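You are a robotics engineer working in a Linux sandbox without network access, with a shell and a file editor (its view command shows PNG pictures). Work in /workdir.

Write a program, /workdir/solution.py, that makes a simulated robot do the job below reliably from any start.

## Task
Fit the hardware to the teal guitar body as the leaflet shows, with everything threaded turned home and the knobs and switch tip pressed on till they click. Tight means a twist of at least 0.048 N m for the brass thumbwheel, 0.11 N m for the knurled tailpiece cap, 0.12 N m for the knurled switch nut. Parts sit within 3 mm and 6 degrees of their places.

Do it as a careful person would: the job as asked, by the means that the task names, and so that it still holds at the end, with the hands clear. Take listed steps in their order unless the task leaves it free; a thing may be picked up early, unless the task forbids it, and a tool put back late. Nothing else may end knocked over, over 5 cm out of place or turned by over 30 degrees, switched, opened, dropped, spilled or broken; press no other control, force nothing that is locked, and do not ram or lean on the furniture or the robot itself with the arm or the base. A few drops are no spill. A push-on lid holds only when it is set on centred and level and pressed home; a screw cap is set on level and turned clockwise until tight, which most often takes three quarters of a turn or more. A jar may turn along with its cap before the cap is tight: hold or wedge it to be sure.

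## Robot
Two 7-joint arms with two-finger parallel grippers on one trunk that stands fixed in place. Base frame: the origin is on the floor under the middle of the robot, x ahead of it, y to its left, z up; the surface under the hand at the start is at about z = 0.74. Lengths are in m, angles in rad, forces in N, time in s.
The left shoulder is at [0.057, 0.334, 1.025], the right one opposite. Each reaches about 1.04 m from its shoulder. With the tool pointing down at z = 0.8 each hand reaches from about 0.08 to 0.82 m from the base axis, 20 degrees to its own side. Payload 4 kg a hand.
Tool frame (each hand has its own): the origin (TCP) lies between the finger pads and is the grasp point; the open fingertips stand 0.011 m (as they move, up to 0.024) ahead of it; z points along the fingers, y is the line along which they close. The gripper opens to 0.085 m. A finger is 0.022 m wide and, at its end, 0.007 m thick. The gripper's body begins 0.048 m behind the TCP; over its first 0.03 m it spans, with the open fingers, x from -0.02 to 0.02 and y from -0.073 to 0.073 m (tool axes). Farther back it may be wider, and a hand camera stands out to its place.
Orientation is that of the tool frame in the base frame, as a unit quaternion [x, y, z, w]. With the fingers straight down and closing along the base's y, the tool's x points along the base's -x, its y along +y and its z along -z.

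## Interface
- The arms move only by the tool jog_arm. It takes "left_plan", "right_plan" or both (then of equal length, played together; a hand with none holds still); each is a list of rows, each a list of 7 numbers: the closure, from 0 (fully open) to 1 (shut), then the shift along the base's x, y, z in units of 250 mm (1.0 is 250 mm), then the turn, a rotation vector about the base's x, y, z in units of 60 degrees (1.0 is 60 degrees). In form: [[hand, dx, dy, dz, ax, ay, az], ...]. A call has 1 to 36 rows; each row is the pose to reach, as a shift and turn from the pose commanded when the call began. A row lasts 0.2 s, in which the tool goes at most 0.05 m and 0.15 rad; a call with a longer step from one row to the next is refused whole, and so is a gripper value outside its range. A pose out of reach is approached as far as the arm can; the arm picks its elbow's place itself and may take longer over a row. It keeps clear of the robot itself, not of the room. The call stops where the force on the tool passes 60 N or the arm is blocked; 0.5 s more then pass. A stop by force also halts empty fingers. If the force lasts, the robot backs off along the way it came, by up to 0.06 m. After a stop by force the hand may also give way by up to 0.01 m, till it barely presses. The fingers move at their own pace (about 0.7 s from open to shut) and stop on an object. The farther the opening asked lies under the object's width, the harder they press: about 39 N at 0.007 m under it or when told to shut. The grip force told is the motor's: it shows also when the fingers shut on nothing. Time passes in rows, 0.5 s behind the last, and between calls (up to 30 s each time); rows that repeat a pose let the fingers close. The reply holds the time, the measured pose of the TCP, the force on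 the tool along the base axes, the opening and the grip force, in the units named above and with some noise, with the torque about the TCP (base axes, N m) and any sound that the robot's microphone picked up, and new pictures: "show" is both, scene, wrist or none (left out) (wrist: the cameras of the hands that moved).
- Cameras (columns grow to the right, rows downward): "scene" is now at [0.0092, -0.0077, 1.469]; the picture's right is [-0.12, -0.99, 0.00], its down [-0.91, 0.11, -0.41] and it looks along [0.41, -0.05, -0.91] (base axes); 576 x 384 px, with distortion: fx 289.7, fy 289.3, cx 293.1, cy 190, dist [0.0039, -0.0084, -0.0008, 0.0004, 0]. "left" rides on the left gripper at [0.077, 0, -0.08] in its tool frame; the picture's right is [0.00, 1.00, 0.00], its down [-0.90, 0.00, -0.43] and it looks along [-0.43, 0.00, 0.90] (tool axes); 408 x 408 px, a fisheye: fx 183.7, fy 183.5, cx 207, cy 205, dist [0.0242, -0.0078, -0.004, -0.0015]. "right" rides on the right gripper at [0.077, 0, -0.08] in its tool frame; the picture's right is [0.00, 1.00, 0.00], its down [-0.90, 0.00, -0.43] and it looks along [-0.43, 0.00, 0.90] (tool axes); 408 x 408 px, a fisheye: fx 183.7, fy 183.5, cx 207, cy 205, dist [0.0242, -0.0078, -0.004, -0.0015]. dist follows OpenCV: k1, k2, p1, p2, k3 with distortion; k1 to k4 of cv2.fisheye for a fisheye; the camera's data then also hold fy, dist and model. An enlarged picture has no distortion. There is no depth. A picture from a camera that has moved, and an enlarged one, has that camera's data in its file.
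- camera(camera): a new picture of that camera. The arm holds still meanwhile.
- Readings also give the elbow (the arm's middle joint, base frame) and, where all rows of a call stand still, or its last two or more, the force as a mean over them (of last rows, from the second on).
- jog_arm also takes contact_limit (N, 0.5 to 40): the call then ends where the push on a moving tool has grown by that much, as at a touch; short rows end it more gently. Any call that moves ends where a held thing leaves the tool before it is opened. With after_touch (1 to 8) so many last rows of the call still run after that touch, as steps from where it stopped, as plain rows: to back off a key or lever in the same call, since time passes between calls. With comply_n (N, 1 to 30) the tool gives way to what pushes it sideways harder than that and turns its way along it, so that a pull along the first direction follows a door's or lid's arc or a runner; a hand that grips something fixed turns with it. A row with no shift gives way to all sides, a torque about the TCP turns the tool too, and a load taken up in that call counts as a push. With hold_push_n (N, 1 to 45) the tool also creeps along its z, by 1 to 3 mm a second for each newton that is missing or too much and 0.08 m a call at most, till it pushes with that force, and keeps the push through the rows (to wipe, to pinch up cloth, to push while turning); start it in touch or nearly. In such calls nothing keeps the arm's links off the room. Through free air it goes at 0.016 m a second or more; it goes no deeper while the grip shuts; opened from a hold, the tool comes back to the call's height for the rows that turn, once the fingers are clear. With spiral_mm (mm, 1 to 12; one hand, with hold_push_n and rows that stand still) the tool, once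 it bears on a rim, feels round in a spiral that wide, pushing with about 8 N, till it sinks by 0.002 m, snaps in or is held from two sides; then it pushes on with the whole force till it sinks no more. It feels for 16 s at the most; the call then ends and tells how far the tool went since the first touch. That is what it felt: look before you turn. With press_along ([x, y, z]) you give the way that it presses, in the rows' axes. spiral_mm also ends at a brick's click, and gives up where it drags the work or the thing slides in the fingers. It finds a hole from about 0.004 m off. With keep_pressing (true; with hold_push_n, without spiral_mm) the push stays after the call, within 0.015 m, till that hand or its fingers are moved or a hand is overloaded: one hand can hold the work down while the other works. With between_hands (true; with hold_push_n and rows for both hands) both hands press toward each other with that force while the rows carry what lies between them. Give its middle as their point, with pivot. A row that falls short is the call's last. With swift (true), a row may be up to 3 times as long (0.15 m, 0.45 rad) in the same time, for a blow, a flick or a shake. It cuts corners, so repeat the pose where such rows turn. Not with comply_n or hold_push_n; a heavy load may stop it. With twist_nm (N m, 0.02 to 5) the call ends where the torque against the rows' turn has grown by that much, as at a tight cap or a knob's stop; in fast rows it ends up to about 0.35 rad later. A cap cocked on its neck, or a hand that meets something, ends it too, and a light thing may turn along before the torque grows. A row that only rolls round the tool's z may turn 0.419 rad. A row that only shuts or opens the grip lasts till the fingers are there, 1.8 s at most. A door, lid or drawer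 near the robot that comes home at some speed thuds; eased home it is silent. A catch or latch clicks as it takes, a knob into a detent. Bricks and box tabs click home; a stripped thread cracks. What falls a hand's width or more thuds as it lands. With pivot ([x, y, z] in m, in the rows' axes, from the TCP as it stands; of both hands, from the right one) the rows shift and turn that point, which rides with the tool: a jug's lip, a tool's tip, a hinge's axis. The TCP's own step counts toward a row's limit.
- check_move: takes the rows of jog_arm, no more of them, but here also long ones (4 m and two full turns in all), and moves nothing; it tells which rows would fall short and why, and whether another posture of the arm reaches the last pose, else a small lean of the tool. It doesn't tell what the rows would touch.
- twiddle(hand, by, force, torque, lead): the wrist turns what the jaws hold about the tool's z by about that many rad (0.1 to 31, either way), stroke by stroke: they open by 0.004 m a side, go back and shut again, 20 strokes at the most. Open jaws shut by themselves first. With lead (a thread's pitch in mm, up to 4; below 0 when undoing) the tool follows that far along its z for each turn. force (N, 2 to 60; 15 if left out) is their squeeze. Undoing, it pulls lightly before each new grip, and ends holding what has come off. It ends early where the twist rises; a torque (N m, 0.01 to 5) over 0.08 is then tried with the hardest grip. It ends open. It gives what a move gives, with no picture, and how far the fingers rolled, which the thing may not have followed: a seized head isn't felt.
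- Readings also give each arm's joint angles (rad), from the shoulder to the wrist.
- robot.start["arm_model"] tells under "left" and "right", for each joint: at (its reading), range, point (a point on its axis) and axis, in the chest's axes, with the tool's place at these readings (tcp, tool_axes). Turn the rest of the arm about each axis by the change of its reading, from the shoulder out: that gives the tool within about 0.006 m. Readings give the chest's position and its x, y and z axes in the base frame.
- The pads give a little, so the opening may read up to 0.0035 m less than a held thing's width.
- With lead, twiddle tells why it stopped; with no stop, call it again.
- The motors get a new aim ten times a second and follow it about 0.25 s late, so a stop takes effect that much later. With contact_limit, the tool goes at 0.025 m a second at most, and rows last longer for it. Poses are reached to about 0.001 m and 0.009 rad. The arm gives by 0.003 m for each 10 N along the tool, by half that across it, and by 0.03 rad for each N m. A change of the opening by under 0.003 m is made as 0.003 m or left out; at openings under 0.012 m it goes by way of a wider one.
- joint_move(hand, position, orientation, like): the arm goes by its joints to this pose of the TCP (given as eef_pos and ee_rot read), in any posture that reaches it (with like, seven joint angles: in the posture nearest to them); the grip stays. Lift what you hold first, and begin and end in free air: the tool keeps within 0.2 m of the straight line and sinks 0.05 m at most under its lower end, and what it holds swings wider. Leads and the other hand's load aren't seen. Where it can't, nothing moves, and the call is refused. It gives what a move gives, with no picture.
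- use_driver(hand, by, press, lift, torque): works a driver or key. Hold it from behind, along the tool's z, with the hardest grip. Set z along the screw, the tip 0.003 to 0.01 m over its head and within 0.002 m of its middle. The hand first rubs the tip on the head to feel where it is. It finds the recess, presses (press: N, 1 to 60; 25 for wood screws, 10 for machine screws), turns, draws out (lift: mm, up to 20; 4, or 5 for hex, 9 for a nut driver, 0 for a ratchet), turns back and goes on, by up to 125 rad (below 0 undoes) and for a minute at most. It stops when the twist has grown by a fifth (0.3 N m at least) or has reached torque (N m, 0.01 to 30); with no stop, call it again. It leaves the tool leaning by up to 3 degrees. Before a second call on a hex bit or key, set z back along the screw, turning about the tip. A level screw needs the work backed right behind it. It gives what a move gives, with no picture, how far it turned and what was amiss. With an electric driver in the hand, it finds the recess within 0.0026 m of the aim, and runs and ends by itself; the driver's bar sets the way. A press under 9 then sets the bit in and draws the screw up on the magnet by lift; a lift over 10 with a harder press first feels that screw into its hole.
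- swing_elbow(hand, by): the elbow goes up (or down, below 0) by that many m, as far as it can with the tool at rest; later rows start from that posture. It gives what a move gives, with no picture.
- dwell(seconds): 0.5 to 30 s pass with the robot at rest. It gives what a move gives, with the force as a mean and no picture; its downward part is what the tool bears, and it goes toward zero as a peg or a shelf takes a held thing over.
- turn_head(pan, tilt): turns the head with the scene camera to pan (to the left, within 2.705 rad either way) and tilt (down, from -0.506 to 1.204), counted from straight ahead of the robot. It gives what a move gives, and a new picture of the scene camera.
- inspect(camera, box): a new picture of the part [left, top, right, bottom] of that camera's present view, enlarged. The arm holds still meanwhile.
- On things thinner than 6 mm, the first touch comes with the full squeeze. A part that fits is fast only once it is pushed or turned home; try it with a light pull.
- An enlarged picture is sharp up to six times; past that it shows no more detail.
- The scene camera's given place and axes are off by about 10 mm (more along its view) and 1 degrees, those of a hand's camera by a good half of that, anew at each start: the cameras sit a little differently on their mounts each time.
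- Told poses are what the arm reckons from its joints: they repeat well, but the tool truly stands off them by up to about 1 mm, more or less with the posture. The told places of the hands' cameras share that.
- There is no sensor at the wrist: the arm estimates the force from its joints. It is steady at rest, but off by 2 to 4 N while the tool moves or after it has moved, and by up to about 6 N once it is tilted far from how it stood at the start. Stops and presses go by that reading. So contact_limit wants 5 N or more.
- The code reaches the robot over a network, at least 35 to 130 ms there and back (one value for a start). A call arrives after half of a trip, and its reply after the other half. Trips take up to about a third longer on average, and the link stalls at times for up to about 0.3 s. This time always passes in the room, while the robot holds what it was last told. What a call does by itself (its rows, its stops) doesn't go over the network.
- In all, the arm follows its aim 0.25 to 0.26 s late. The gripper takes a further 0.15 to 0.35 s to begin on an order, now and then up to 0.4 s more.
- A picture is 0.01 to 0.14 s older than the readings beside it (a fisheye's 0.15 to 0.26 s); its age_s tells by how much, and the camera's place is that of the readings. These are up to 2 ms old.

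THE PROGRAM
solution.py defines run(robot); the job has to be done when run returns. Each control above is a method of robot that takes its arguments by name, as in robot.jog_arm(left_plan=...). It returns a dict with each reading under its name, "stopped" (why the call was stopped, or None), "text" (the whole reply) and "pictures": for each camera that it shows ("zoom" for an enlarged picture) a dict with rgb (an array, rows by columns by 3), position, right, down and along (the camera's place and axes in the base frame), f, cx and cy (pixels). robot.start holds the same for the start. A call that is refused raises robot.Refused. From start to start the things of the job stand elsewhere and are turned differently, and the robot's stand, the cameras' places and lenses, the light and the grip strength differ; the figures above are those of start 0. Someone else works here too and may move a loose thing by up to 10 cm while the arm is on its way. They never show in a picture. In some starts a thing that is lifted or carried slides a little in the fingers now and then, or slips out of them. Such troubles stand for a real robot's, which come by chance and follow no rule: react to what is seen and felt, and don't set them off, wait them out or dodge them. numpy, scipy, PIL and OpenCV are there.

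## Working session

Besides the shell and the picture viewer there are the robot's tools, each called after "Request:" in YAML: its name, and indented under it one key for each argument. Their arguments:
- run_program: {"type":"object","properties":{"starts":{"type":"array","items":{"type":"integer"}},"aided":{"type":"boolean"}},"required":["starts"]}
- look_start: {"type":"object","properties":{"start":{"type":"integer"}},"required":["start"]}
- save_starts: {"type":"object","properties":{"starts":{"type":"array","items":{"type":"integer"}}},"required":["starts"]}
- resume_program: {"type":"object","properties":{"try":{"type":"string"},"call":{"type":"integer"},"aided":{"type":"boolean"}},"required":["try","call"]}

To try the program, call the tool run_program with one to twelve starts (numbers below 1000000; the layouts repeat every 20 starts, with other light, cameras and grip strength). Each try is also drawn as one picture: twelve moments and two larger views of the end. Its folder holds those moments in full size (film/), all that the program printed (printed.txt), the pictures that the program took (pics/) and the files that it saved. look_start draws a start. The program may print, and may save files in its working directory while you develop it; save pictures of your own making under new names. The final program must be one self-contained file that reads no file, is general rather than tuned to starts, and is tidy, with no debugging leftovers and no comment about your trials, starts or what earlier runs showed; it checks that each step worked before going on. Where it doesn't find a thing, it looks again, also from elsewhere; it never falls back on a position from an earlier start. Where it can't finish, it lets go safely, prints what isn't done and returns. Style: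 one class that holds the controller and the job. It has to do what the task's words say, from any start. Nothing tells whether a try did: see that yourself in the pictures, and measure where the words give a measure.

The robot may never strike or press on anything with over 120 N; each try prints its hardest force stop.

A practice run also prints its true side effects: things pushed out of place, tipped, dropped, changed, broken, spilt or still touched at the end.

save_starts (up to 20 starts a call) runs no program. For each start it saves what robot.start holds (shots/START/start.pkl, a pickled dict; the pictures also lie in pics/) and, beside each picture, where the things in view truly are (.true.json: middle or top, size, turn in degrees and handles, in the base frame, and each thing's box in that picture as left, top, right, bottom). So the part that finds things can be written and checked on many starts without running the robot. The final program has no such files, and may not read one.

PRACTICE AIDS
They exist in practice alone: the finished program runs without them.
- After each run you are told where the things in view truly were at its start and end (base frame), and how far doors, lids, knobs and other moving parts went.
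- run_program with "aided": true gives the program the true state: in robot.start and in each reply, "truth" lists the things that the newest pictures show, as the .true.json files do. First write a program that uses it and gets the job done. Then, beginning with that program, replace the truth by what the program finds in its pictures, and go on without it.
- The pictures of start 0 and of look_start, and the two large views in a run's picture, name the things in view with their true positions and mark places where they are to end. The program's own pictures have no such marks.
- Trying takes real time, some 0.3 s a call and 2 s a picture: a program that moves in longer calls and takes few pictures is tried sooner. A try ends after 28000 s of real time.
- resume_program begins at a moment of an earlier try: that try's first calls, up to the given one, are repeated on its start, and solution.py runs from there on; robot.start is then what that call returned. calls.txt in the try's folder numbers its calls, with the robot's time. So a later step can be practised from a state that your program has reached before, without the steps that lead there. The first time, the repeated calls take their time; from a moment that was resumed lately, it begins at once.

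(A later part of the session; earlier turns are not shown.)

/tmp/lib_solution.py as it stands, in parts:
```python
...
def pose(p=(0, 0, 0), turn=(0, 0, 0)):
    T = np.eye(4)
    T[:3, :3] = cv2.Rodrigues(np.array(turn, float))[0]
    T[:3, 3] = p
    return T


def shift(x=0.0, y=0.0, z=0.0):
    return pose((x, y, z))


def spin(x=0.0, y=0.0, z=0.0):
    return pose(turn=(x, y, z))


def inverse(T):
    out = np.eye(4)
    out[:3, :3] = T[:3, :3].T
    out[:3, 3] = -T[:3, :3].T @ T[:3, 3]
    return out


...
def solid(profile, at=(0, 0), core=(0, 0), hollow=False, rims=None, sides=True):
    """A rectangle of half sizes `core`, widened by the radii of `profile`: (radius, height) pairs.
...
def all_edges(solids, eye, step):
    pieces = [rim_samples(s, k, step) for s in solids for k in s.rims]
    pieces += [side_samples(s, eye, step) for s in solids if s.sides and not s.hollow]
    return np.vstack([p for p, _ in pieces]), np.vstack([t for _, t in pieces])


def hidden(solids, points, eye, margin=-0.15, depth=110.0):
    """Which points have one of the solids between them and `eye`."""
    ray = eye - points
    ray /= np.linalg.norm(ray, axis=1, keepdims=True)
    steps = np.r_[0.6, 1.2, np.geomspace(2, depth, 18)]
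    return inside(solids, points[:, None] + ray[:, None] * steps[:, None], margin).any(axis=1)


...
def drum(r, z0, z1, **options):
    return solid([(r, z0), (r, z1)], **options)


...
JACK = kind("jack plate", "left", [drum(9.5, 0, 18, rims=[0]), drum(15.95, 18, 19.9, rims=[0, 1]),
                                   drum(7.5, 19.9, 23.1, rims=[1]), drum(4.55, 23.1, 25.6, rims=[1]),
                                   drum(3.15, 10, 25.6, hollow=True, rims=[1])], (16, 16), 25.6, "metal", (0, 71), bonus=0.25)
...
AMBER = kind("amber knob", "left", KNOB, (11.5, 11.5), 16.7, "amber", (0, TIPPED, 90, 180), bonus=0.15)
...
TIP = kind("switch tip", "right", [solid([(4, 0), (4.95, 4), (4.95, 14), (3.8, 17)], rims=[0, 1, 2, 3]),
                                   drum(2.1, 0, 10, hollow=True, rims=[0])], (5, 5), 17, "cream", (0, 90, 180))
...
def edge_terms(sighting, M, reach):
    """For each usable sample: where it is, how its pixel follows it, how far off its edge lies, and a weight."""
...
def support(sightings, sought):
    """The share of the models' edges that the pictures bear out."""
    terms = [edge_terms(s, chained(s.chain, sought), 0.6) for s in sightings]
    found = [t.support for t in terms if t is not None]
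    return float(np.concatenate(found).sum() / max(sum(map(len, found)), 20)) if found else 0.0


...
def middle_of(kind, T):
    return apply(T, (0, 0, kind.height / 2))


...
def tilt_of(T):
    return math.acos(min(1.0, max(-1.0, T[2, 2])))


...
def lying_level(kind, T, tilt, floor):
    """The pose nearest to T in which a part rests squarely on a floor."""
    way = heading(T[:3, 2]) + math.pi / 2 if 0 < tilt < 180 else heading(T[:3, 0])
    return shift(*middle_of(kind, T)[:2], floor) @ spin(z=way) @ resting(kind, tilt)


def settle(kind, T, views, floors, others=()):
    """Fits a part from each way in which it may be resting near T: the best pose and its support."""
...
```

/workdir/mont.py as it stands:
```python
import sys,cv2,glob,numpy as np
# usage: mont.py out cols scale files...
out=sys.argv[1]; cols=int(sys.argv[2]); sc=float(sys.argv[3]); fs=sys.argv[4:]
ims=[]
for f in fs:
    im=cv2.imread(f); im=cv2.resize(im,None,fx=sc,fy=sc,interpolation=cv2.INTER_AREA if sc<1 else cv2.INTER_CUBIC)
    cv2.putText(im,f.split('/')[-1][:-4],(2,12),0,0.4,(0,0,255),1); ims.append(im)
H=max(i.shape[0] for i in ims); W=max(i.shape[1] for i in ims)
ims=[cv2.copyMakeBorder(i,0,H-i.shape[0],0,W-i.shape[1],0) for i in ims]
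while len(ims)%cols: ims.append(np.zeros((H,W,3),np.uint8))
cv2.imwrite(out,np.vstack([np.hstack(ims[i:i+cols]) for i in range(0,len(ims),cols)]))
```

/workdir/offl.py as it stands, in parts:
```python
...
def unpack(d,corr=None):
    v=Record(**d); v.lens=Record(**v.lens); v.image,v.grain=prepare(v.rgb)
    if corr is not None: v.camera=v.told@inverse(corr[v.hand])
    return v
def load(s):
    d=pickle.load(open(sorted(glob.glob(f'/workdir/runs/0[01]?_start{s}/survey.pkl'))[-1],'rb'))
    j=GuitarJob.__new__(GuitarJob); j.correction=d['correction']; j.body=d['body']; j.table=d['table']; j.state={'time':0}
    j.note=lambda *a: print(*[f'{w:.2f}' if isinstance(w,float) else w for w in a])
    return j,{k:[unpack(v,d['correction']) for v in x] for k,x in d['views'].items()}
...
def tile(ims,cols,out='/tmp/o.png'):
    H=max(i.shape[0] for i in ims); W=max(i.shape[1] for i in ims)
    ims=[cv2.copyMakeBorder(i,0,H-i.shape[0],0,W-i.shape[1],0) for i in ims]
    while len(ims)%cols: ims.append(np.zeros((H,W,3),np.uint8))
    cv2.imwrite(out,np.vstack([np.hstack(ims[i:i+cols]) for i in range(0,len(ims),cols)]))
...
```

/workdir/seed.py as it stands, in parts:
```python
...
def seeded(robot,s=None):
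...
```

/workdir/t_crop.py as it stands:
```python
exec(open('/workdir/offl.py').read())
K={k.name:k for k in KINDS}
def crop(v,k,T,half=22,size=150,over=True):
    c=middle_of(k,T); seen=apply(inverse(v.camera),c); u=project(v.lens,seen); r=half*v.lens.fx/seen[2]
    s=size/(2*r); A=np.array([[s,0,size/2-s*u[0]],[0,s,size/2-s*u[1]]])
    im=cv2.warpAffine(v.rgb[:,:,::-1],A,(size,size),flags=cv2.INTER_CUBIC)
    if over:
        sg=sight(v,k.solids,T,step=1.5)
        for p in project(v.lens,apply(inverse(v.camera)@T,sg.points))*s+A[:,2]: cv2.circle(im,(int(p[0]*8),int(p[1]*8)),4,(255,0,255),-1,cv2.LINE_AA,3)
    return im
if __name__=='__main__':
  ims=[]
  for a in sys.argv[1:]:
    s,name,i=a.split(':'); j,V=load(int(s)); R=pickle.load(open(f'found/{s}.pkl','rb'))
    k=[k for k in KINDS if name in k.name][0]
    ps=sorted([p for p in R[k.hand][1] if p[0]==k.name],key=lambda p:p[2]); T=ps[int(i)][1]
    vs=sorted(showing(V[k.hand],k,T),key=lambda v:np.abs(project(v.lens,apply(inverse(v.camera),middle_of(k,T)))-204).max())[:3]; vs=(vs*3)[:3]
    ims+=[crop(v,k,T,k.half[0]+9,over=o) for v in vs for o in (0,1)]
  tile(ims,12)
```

Request:
run_program:
  starts: [2,7,8,15]

```text
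start 2: the program ran to its end; ended at 73 s after 70 calls; force stops 0; side effects: none; picture: runs/012_start2/film.png
truly, at the start (base frame, m): teal guitar body middle [0.515, -0.015, 0.774], turned -90.0 degrees; grey foam pad middle [0.456, -0.309, 0.754], turned 2.0 degrees; silver neck pickup middle [0.541, -0.271, 0.762], turned 87.0 degrees; cream pickup ring middle [0.659, -0.312, 0.752], turned 170.0 degrees; grey foam pad middle [0.427, -0.407, 0.754], turned 166.0 degrees; black bridge pickup middle [0.58, -0.502, 0.754], turned 13.0 degrees; cream pickup ring middle [0.682, -0.459, 0.75], turned -87.0 degrees; saddle bridge middle [0.551, 0.359, 0.754], turned -3.0 degrees; tailpiece bar middle [0.637, 0.409, 0.755], turned -30.0 degrees; round jack plate middle [0.617, 0.254, 0.761], turned 65.0 degrees; cream switch washer middle [0.386, -0.294, 0.756], turned -178.0 degrees; brass thumbwheel middle [0.479, 0.408, 0.757], turned 177.0 degrees; knurled tailpiece cap middle [0.499, 0.306, 0.755], turned 132.0 degrees; brass thumbwheel middle [0.476, 0.358, 0.757], turned 177.0 degrees; knurled tailpiece cap middle [0.494, 0.225, 0.748], turned 176.0 degrees; black volume knob middle [0.428, 0.428, 0.756], turned -43.0 degrees
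truly, at the end (base frame, m): teal guitar body middle [0.515, -0.015, 0.774], turned -90.0 degrees; grey foam pad middle [0.456, -0.309, 0.754], turned 2.0 degrees; silver neck pickup middle [0.541, -0.271, 0.762], turned 87.0 degrees; cream pickup ring middle [0.659, -0.312, 0.752], turned 170.0 degrees; grey foam pad middle [0.427, -0.407, 0.754], turned 166.0 degrees; black bridge pickup middle [0.58, -0.502, 0.754], turned 13.0 degrees; cream pickup ring middle [0.682, -0.459, 0.75], turned -87.0 degrees; saddle bridge middle [0.551, 0.359, 0.754], turned -3.0 degrees; tailpiece bar middle [0.637, 0.409, 0.755], turned -30.0 degrees; round jack plate middle [0.617, 0.254, 0.761], turned 65.0 degrees; cream switch washer middle [0.386, -0.294, 0.756], turned -178.0 degrees; brass thumbwheel middle [0.479, 0.408, 0.757], turned 177.0 degrees; knurled tailpiece cap middle [0.499, 0.306, 0.755], turned 132.0 degrees; brass thumbwheel middle [0.476, 0.358, 0.757], turned 177.0 degrees; knurled tailpiece cap middle [0.494, 0.225, 0.748], turned 176.0 degrees; black volume knob middle [0.428, 0.428, 0.756], turned -43.0 degrees

start 7: the program ran to its end; ended at 150 s after 150 calls; force stops 0; side effects: none; picture: runs/012_start7/film.png
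truly, at the start (base frame, m): teal guitar body middle [0.565, -0.015, 0.774], turned -90.0 degrees; grey foam pad middle [0.505, -0.308, 0.754], turned 0.0 degrees; silver neck pickup middle [0.59, -0.308, 0.762], turned 0.0 degrees; cream pickup ring middle [0.721, -0.29, 0.752], turned -55.0 degrees; grey foam pad middle [0.505, -0.462, 0.754], turned -159.0 degrees; black bridge pickup middle [0.602, -0.51, 0.754], turned -17.0 degrees; cream pickup ring middle [0.678, -0.415, 0.752], turned 0.0 degrees; saddle bridge middle [0.63, 0.426, 0.754], turned 11.0 degrees; tailpiece bar middle [0.753, 0.361, 0.749], turned 156.0 degrees; round jack plate middle [0.75, 0.237, 0.752], turned 144.0 degrees; cream switch washer middle [0.435, -0.29, 0.756], turned 180.0 degrees; brass thumbwheel middle [0.53, 0.405, 0.757], turned 180.0 degrees; knurled tailpiece cap middle [0.487, 0.289, 0.755], turned -126.0 degrees; brass thumbwheel middle [0.53, 0.355, 0.757], turned 180.0 degrees; black volume knob middle [0.439, 0.357, 0.756], turned -25.0 degrees; black volume knob middle [0.45, 0.304, 0.756], turned 180.0 degrees
truly, at the end (base frame, m): teal guitar body middle [0.536, 0.041, 0.774], turned -91.0 degrees; grey foam pad middle [0.505, -0.308, 0.754], turned 0.0 degrees; silver neck pickup middle [0.59, -0.308, 0.762], turned 0.0 degrees; cream pickup ring middle [0.721, -0.29, 0.752], turned -55.0 degrees; grey foam pad middle [0.505, -0.462, 0.754], turned -159.0 degrees; black bridge pickup middle [0.602, -0.51, 0.754], turned -17.0 degrees; cream pickup ring middle [0.678, -0.415, 0.752], turned 0.0 degrees; saddle bridge middle [0.626, 0.458, 0.754], turned 13.0 degrees; tailpiece bar middle [0.753, 0.361, 0.749], turned 156.0 degrees; round jack plate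 middle [0.75, 0.237, 0.752], turned 144.0 degrees; cream switch washer middle [0.435, -0.29, 0.756], turned 180.0 degrees; brass thumbwheel middle [0.527, 0.433, 0.757], turned -178.0 degrees; knurled tailpiece cap middle [0.489, 0.315, 0.755], turned -123.0 degrees; brass thumbwheel middle [0.529, 0.383, 0.757], turned -178.0 degrees; black volume knob middle [0.438, 0.381, 0.756], turned -22.0 degrees; black volume knob middle [0.452, 0.329, 0.756], turned -178.0 degrees

start 8: the program ran to its end; ended at 53 s after 38 calls; force stops 0; side effects: none; picture: runs/012_start8/film.png
truly, at the start (base frame, m): teal guitar body middle [0.575, -0.013, 0.774], turned -92.0 degrees; grey foam pad middle [0.506, -0.292, 0.754], turned -103.0 degrees; silver neck pickup middle [0.59, -0.308, 0.762], turned 0.0 degrees; cream pickup ring middle [0.688, -0.301, 0.752], turned -143.0 degrees; grey foam pad middle [0.474, -0.437, 0.754], turned -173.0 degrees; black bridge pickup middle [0.547, -0.51, 0.754], turned -19.0 degrees; cream pickup ring middle [0.7, -0.436, 0.752], turned -45.0 degrees; saddle bridge middle [0.605, 0.36, 0.754], turned 0.0 degrees; tailpiece bar middle [0.74, 0.419, 0.75], turned 174.0 degrees; round jack plate middle [0.624, 0.278, 0.761], turned 5.0 degrees; cream switch washer middle [0.435, -0.29, 0.756], turned 180.0 degrees; brass thumbwheel middle [0.53, 0.405, 0.757], turned 180.0 degrees; knurled tailpiece cap middle [0.506, 0.289, 0.755], turned 44.0 degrees; brass thumbwheel middle [0.53, 0.355, 0.757], turned 180.0 degrees; knurled tailpiece cap middle [0.579, 0.282, 0.755], turned -154.0 degrees; black volume knob middle [0.485, 0.439, 0.753], turned -19.0 degrees
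truly, at the end (base frame, m): teal guitar body middle [0.575, -0.013, 0.774], turned -92.0 degrees; grey foam pad middle [0.506, -0.292, 0.754], turned -103.0 degrees; silver neck pickup middle [0.59, -0.308, 0.762], turned 0.0 degrees; cream pickup ring middle [0.688, -0.301, 0.752], turned -143.0 degrees; grey foam pad middle [0.474, -0.437, 0.754], turned -173.0 degrees; black bridge pickup middle [0.547, -0.51, 0.754], turned -19.0 degrees; cream pickup ring middle [0.7, -0.436, 0.752], turned -45.0 degrees; saddle bridge middle [0.605, 0.36, 0.754], turned 0.0 degrees; tailpiece bar middle [0.74, 0.419, 0.75], turned 174.0 degrees; round jack plate middle [0.624, 0.278, 0.761], turned 5.0 degrees; cream switch washer middle [0.435, -0.29, 0.756], turned 180.0 degrees; brass thumbwheel middle [0.53, 0.405, 0.757], turned 180.0 degrees; knurled tailpiece cap middle [0.506, 0.289, 0.755], turned 44.0 degrees; brass thumbwheel middle [0.53, 0.355, 0.757], turned 180.0 degrees; knurled tailpiece cap middle [0.579, 0.282, 0.755], turned -154.0 degrees; black volume knob middle [0.485, 0.439, 0.753], turned -19.0 degrees

start 15: the program ran to its end; ended at 85 s after 70 calls; force stops 0; side effects: none; picture: runs/012_start15/film.png
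truly, at the start (base frame, m): teal guitar body middle [0.451, 0.091, 0.774], turned -91.0 degrees; grey foam pad middle [0.437, -0.164, 0.754], turned 88.0 degrees; silver neck pickup middle [0.478, -0.221, 0.762], turned 82.0 degrees; cream pickup ring middle [0.578, -0.205, 0.752], turned 0.0 degrees; grey foam pad middle [0.405, -0.312, 0.754], turned 0.0 degrees; black bridge pickup middle [0.491, -0.289, 0.762], turned -105.0 degrees; cream pickup ring middle [0.605, -0.326, 0.752], turned 45.0 degrees; saddle bridge middle [0.53, 0.434, 0.754], turned -164.0 degrees; tailpiece bar middle [0.61, 0.515, 0.755], turned 149.0 degrees; round jack plate middle [0.677, 0.386, 0.753], turned -178.0 degrees; cream switch washer middle [0.335, -0.19, 0.756], turned 180.0 degrees; brass thumbwheel middle [0.43, 0.505, 0.757], turned 180.0 degrees; knurled tailpiece cap middle [0.385, 0.391, 0.755], turned -85.0 degrees; brass thumbwheel middle [0.43, 0.455, 0.757], turned 180.0 degrees; knurled tailpiece cap middle [0.512, 0.356, 0.755], turned -71.0 degrees; black volume knob middle [0.479, 0.537, 0.754], turned 20.0 degrees
truly, at the end (base frame, m): teal guitar body middle [0.451, 0.091, 0.774], turned -91.0 degrees; grey foam pad middle [0.437, -0.164, 0.754], turned 88.0 degrees; silver neck pickup middle [0.478, -0.221, 0.762], turned 82.0 degrees; cream pickup ring middle [0.578, -0.205, 0.752], turned 0.0 degrees; grey foam pad middle [0.405, -0.312, 0.754], turned 0.0 degrees; black bridge pickup middle [0.491, -0.289, 0.762], turned -105.0 degrees; cream pickup ring middle [0.605, -0.326, 0.752], turned 45.0 degrees; saddle bridge middle [0.53, 0.434, 0.754], turned -164.0 degrees; tailpiece bar middle [0.61, 0.515, 0.755], turned 149.0 degrees; round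 jack plate middle [0.677, 0.386, 0.753], turned -178.0 degrees; cream switch washer middle [0.335, -0.19, 0.756], turned 180.0 degrees; brass thumbwheel middle [0.43, 0.505, 0.757], turned 180.0 degrees; knurled tailpiece cap middle [0.385, 0.391, 0.755], turned -85.0 degrees; brass thumbwheel middle [0.43, 0.455, 0.757], turned 180.0 degrees; knurled tailpiece cap middle [0.512, 0.356, 0.755], turned -71.0 degrees; black volume knob middle [0.479, 0.537, 0.754], turned 20.0 degrees
```

```bash
cd /workdir && head -14 /tmp/ps.txt; cat > /tmp/t.py <<'EOF'
exec(open('/workdir/offl.py').read())
ims=[]
for s in (7,2,15,8):
    for d in pickle.load(open(f'runs/012_start{s}/views.pkl','rb')):
        im=cv2.resize(d['rgb'][:,:,::-1],(190,190),interpolation=cv2.INTER_AREA); cv2.putText(im,f"{s}:{d['tag'][0]}",(2,12),0,0.4,(0,0,255),1); ims.append(im)
tile(ims,10)
EOF
python3 /tmp/t.py
```

```text
USER       PID %CPU %MEM    VSZ   RSS TTY      STAT START   TIME COMMAND
root         1  0.3  0.3  65228 12880 ?        S<Ll 06:12   0:19 /process_api --firecracker-init --addr 0.0.0.0:2024 --max-ws-buffer-size 32768 --block-local-co
root      1627  0.2  0.0      0     0 ?        I    06:57   0:06 [kdamond.0]
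root      2044  0.0  0.0      0     0 ?        I    07:09   0:00 [kworker/0:2-virtio_vsock]
root        43  0.0  0.0      0     0 ?        SN   06:12   0:01 [khugepaged]
USER       PID %CPU %MEM    VSZ   RSS TTY      STAT START   TIME COMMAND
root         1  0.3  0.3  65228 12880 ?        S<Ll 06:12   0:19 /process_api --firecracker-init --addr 0.0.0.0:2024 --max-ws-buffer-size 32768 --block-local-co
root      1627  0.2  0.0      0     0 ?        I    06:57   0:06 [kdamond.0]
root      2044  0.0  0.0      0     0 ?        I    07:09   0:00 [kworker/0:2-events]
root        43  0.0  0.0      0     0 ?        SN   06:12   0:01 [khugepaged]
USER       PID %CPU %MEM    VSZ   RSS TTY      STAT START   TIME COMMAND
root         1  0.3  0.3  65228 12880 ?        S<Ll 06:12   0:19 /process_api --firecracker-init --addr 0.0.0.0:2024 --max-ws-buffer-size 32768 --block-local-co
```

View /tmp/o.png

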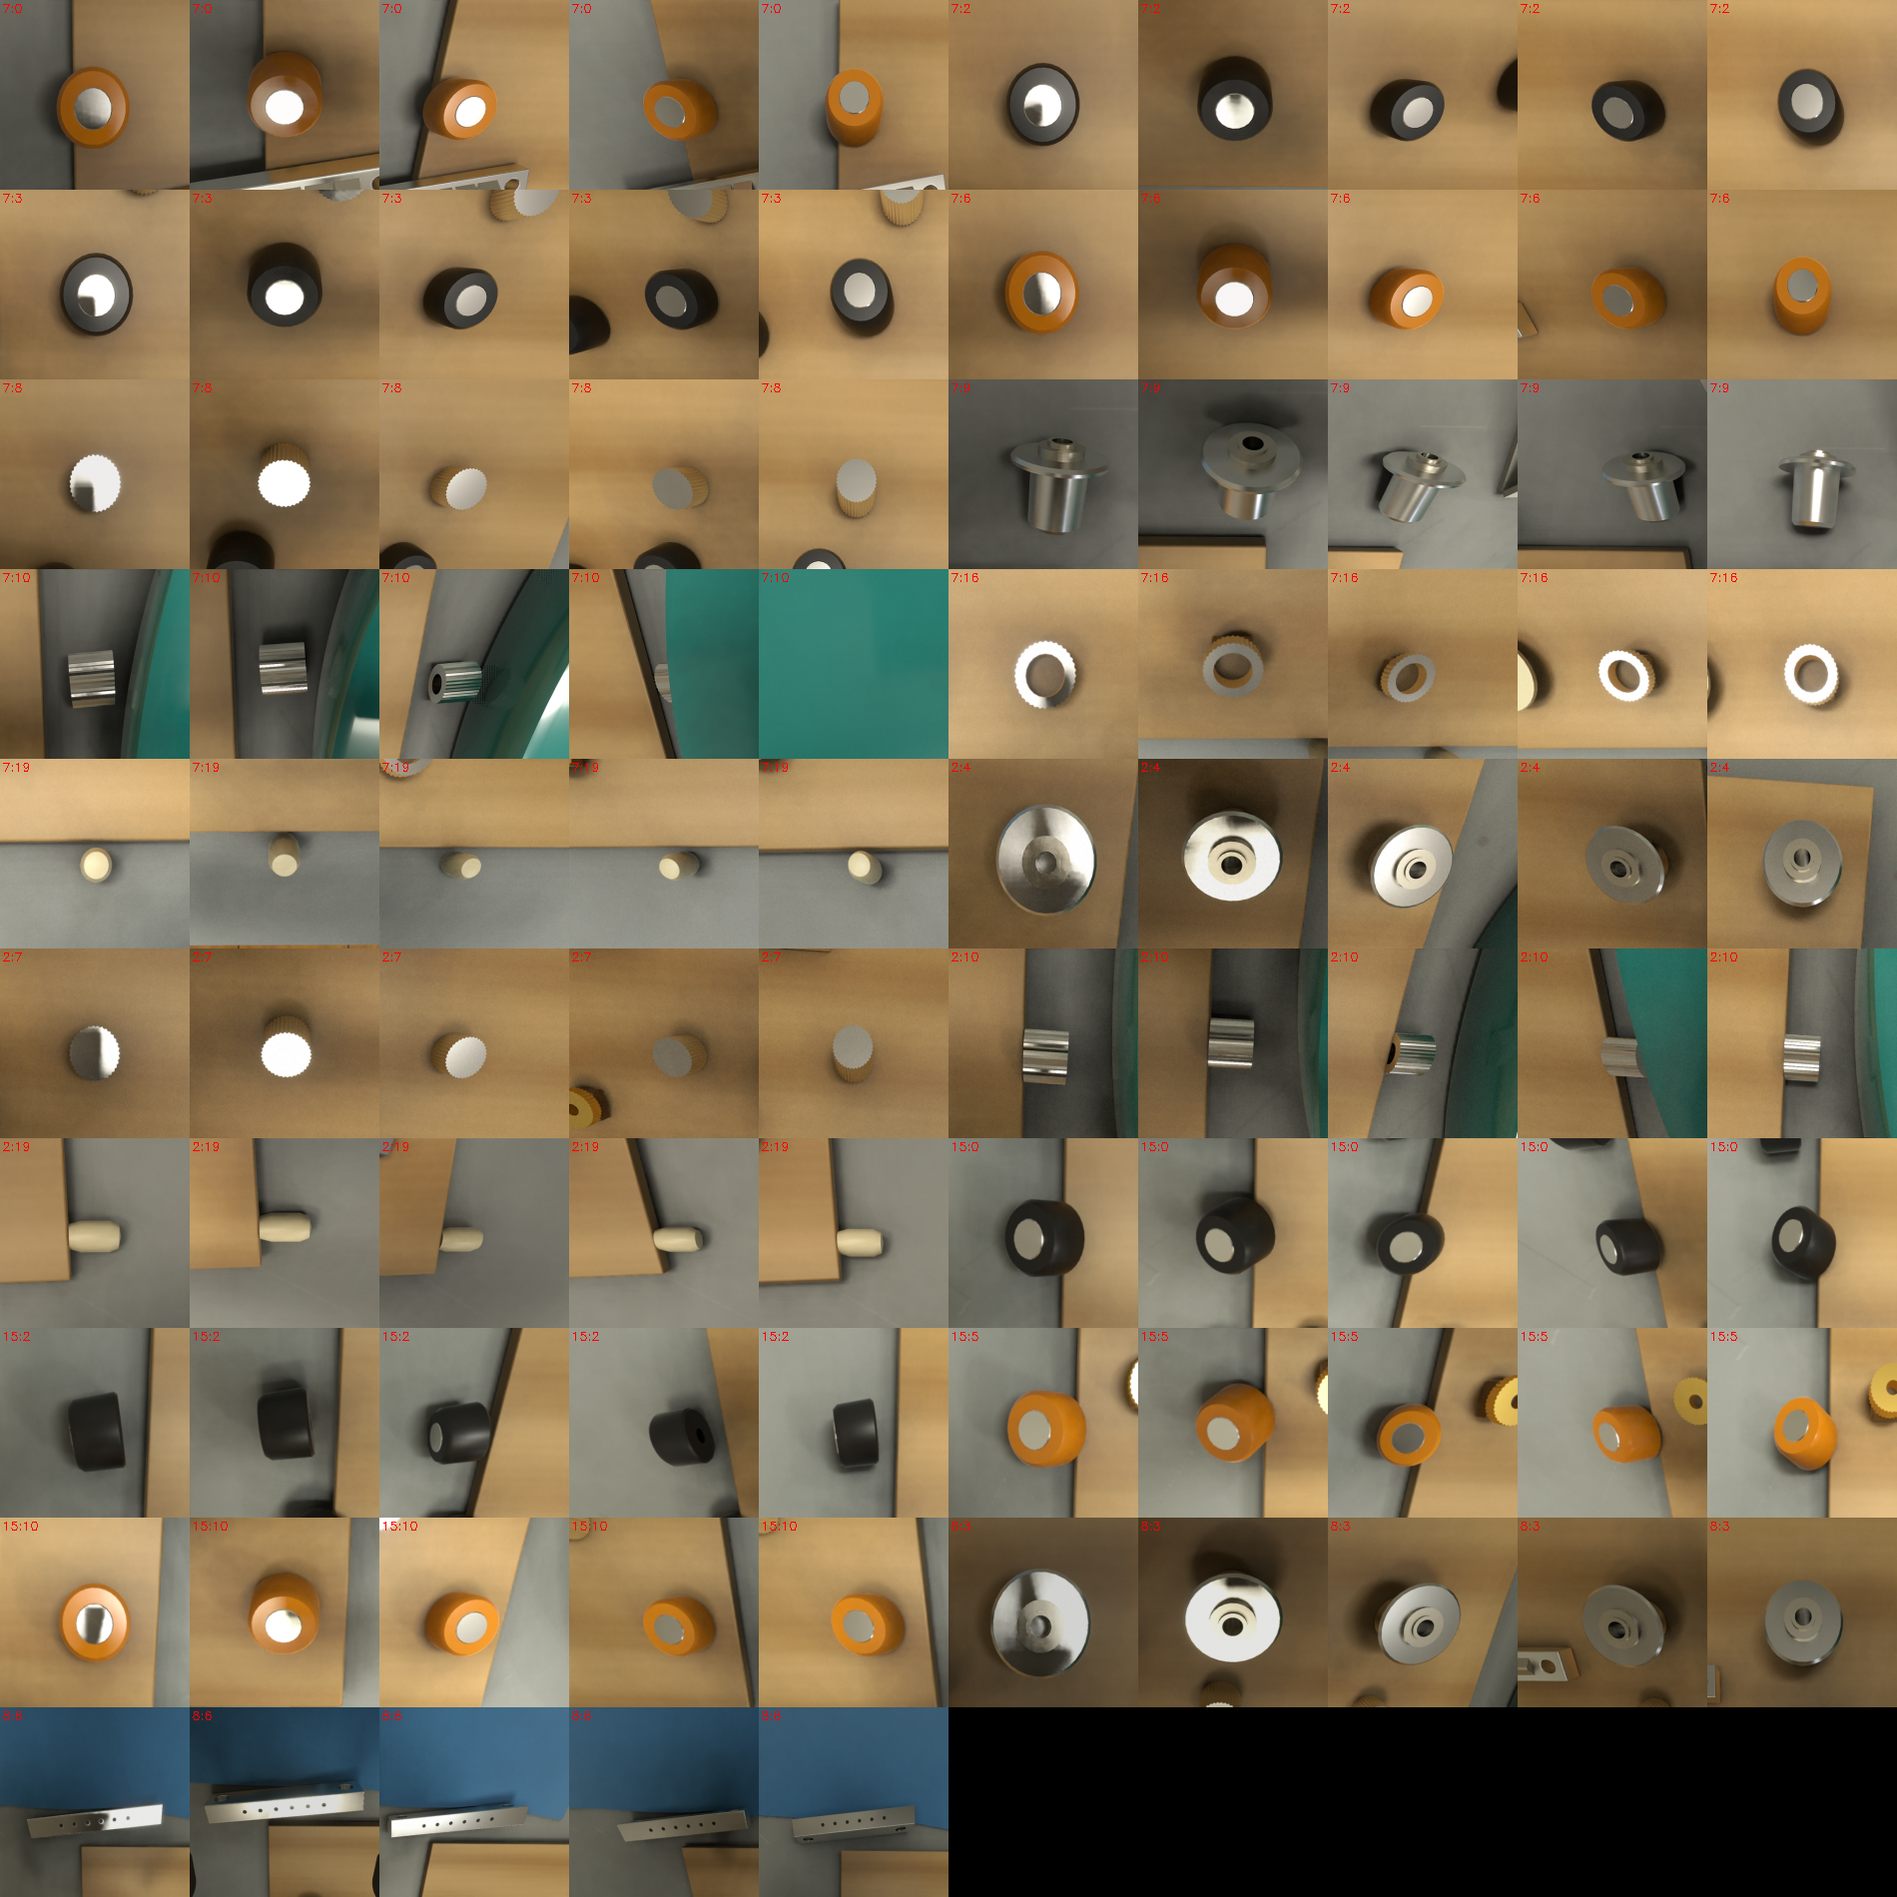

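```bash
cd /workdir
cat > /tmp/t.py <<'EOF'
exec(open('/workdir/offl.py').read())
ims=[]
for s,n,ii in ((15,2,(0,3,4)),(7,9,(0,1,4)),(2,19,(0,3)),(8,6,(0,1))):
    D=[d for d in pickle.load(open(f'runs/012_start{s}/views.pkl','rb')) if d['tag'][0]==n]
    for i in ii:
        im=D[i]['rgb'][:,:,::-1]
        if s!=8: im=im[95:345,80:330] if n!=19 else im[150:290,135:275]
        else: im=im[150:330,40:220] if i==0 else im[130:310,200:380]
        im=cv2.resize(im,(380,380),interpolation=cv2.INTER_CUBIC); im=((im/255.)**0.7*255).astype(np.uint8); ims.append(im)
tile(ims,5)
EOF
python3 /tmp/t.py
```

```text
(no output)
```

View /tmp/o.png

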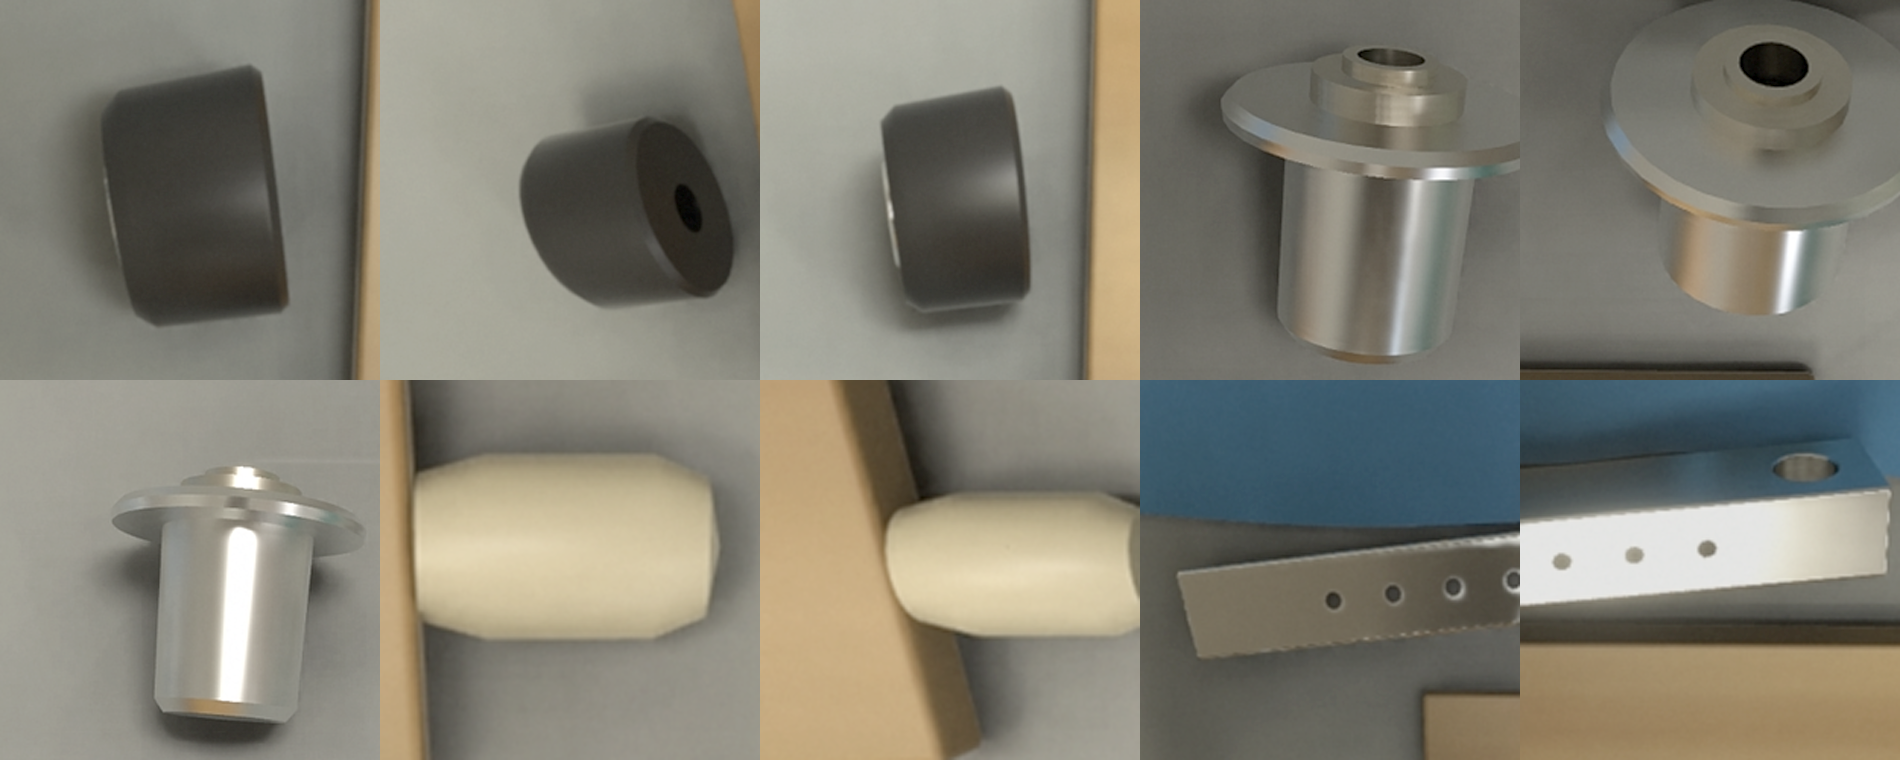

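```bash
cd /workdir && cat > m_shapes2.py <<'EOF'
exec(open('/workdir/offl.py').read())
import dev
def V(s,n,ii=range(5)): 
    D=[unpack(d) for d in pickle.load(open(f'runs/012_start{s}/views.pkl','rb')) if d['tag'][0]==n]
    D=[D[i] for i in ii]
    for i,v in enumerate(D): v.key=f'{s}_{n}_{i}'; v.obj=f'{s}_{n}'
    return D
SH={'knob':(dict(r0=11.2,c0=.6,r1=11.9,r2=11,z2=14.5,r3=9.8,z3=16,rd=6,zd=16.5,rb=3.2),
   lambda p:[solid([(p['r0'],0),(p['r1'],p['c0']),(p['r2'],p['z2']),(p['r3'],p['z3'])]),drum(p['rd'],p['z3'],p['zd'],rims=[1],sides=False),drum(p['rb'],0,12,hollow=True,rims=[0])],AMBER,[(7,0),(7,2),(7,3),(7,6),(15,0),(15,2),(15,5),(15,10)],[]),
 'jack':(dict(r0=8.5,c0=1.2,r1=9.6,zf=18,rf=16,zf2=19,rf2=15,zf3=20,rn=7.5,zn=23,rs=4.5,zs=25,rb=3.2),
   lambda p:[solid([(p['r0'],0),(p['r1'],p['c0']),(p['r1'],p['zf'])],rims=[0,1]),solid([(p['rf'],p['zf']),(p['rf'],p['zf2']),(p['rf2'],p['zf3'])]),drum(p['rn'],p['zf3'],p['zn']),drum(p['rs'],p['zn'],p['zs']),drum(p['rb'],10,p['zs'],hollow=True,rims=[1])],JACK,[(7,9),(2,4),(8,3)],[]),
 'tip':(dict(r0=4,z1=4,r1=5,z2=13.5,r3=3.6,z3=17),lambda p:[solid([(p['r0'],0),(p['r1'],p['z1']),(p['r1'],p['z2']),(p['r3'],p['z3'])],rims=[0,3])],TIP,[(7,19),(2,19)],[])}
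par,shape,k,objs,_=SH[sys.argv[1]]
views=[];T0={}
for s,n in objs:
    D=V(s,n); T=D[0].tag[2]
    if tilt_of(T)>2.5: T=lying_level(k,T,0,748)
    if (s,n)==(2,19): T=shift(*middle_of(k,T))@spin(z=0.03)@spin(x=math.pi/2)@shift(z=-8.5)
    kk=Record(**vars(k)); kk.solids=shape(par)
    T,su=settle(kk,T,D,[740.,748.]); print(s,n,su,middle_of(k,T),math.degrees(tilt_of(T)))
    T0[f'{s}_{n}']=T; views+=D
free=list(par); prior={}
A=None
for it,reach in enumerate((1.2,1,.8,.6,.5,.4,.4,.3)):
    # alternate: joint Gauss-Newton on shape + poses
    names=list(T0); N=len(free)+6*len(names); A=np.zeros((N,N)); b=np.zeros(N); sup=[]
    for v in views:
        T=T0[v.obj]; M=inverse(v.camera)@T; eye=inverse(M)[:3,3]; sol=shape(par)
        P,t=all_edges(sol,eye,0.6); keep=~hidden(sol,P,eye)
        te=edge_terms(Record(view=v,points=P[keep],tangents=t[keep]),M,reach)
        if te is None: continue
        J=np.zeros((len(te.miss),N)); sl=te.slope@M[:3,:3]; Pk=P[keep][te.usable]; o=len(free)+6*names.index(v.obj)
        J[:,o:o+6]=np.c_[sl,np.cross(Pk,sl)]
        for c,f in enumerate(free):
            q=dict(par); q[f]+=1e-5; P2,_=all_edges(shape(q),eye,0.6)
            if len(P2)==len(P): J[:,c]=((P2[keep][te.usable]-Pk)*sl).sum(1)/1e-5
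        A+=J.T@(J*te.weight[:,None]); b+=J.T@(te.weight*te.miss); sup.append(te.support.mean())
    A+=np.eye(N)*20; x=np.linalg.solve(A,b)
    for c,f in enumerate(free): par[f]+=x[c]
    for i,n in enumerate(names): o=len(free)+6*i; T0[n]=T0[n]@pose(x[o:o+3],x[o+3:o+6])
print({f:round(float(v),2) for f,v in par.items()},np.mean(sup)); print({n:(T[2,3].round(1),round(math.degrees(tilt_of(T)),1)) for n,T in T0.items()})
import t_crop
kk.solids=shape(par)
tile([t_crop.crop(v,kk,T0[v.obj],k.half[0]+9,230) for v in views[-15:] ]if sys.argv[1]!='knob' else [t_crop.crop(v,kk,T0[v.obj],18,230) for v in views[15:30]],5,f'/tmp/{sys.argv[1]}.png')
EOF
for k in knob jack tip; do python3 m_shapes2.py $k; done; python3 mont.py /tmp/o.png 2 0.8 /tmp/knob.png /tmp/jack.png /tmp/tip.png
```

```text
7 0 0.6579425928978111 [671.22 422.67 756.22] 0.00012052731968524311
7 2 0.6251131780145719 [440.46 356.58 756.12] 0.0029262883421888493
7 3 0.6411012719044598 [451.44 303.63 756.  ] 0.0028591565201452024
7 6 0.6602082753782816 [649.45 330.63 756.15] 0.0015683213027920014
15 0 0.6508058601998813 [478.97 536.92 753.19] 33.493259988876076
15 2 0.6435148906132455 [528.5  547.93 751.  ] 89.9977912228336
15 5 0.6876684623898186 [415.69 540.52 752.11] 23.881552744071563
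15 10 0.6720898845562222 [343.98 352.1  755.93] 0.007298709070221311
{'r0': 11.23, 'c0': 0.88, 'r1': 11.98, 'r2': 11.51, 'z2': 14.38, 'r3': 10.2, 'z3': 16.42, 'rd': 5.82, 'zd': 16.76, 'rb': 3.17} 0.7759848053992807
{'7_0': (np.float64(747.4), 0.5), '7_2': (np.float64(747.1), 0.6), '7_3': (np.float64(746.8), 0.4), '7_6': (np.float64(747.2), 0.4), '15_0': (np.float64(745.6), 34.0), '15_2': (np.float64(750.3), 89.4), '15_5': (np.float64(743.8), 24.8), '15_10': (np.float64(746.9), 0.2)}
7 9 0.3068859660257357 [752.13 241.92 753.03] 71.00030764674152
2 4 0.7547012770591189 [616.47 253.94 761.66] 0.0029488624902379466
8 3 0.712563427263653 [624.05 275.81 761.14] 0.0025026288703736774
{'r0': 8.01, 'c0': 0.94, 'r1': 9.46, 'zf': 19.36, 'rf': 15.97, 'zf2': 19.43, 'rf2': 14.98, 'zf3': 20.7, 'rn': 7.53, 'zn': 23.26, 'rs': 4.61, 'zs': 24.74, 'rb': 3.2} 0.5970759913881722
{'7_9': (np.float64(748.7), 70.4), '2_4': (np.float64(748.3), 0.7), '8_3': (np.float64(747.9), 0.2)}
7 19 0.7914057760139455 [ 393.67 -378.51  747.89] 0.0008334811901687635
2 19 0.6901165503552621 [ 370.94 -473.87  744.29] 90.00020528090658
{'r0': 3.75, 'z1': 4.23, 'r1': 5.04, 'z2': 13.96, 'r3': 3.83, 'z3': 17.38} 0.8448330018919613
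{'7_19': (np.float64(738.9), 0.8), '2_19': (np.float64(743.9), 91.9)}
```

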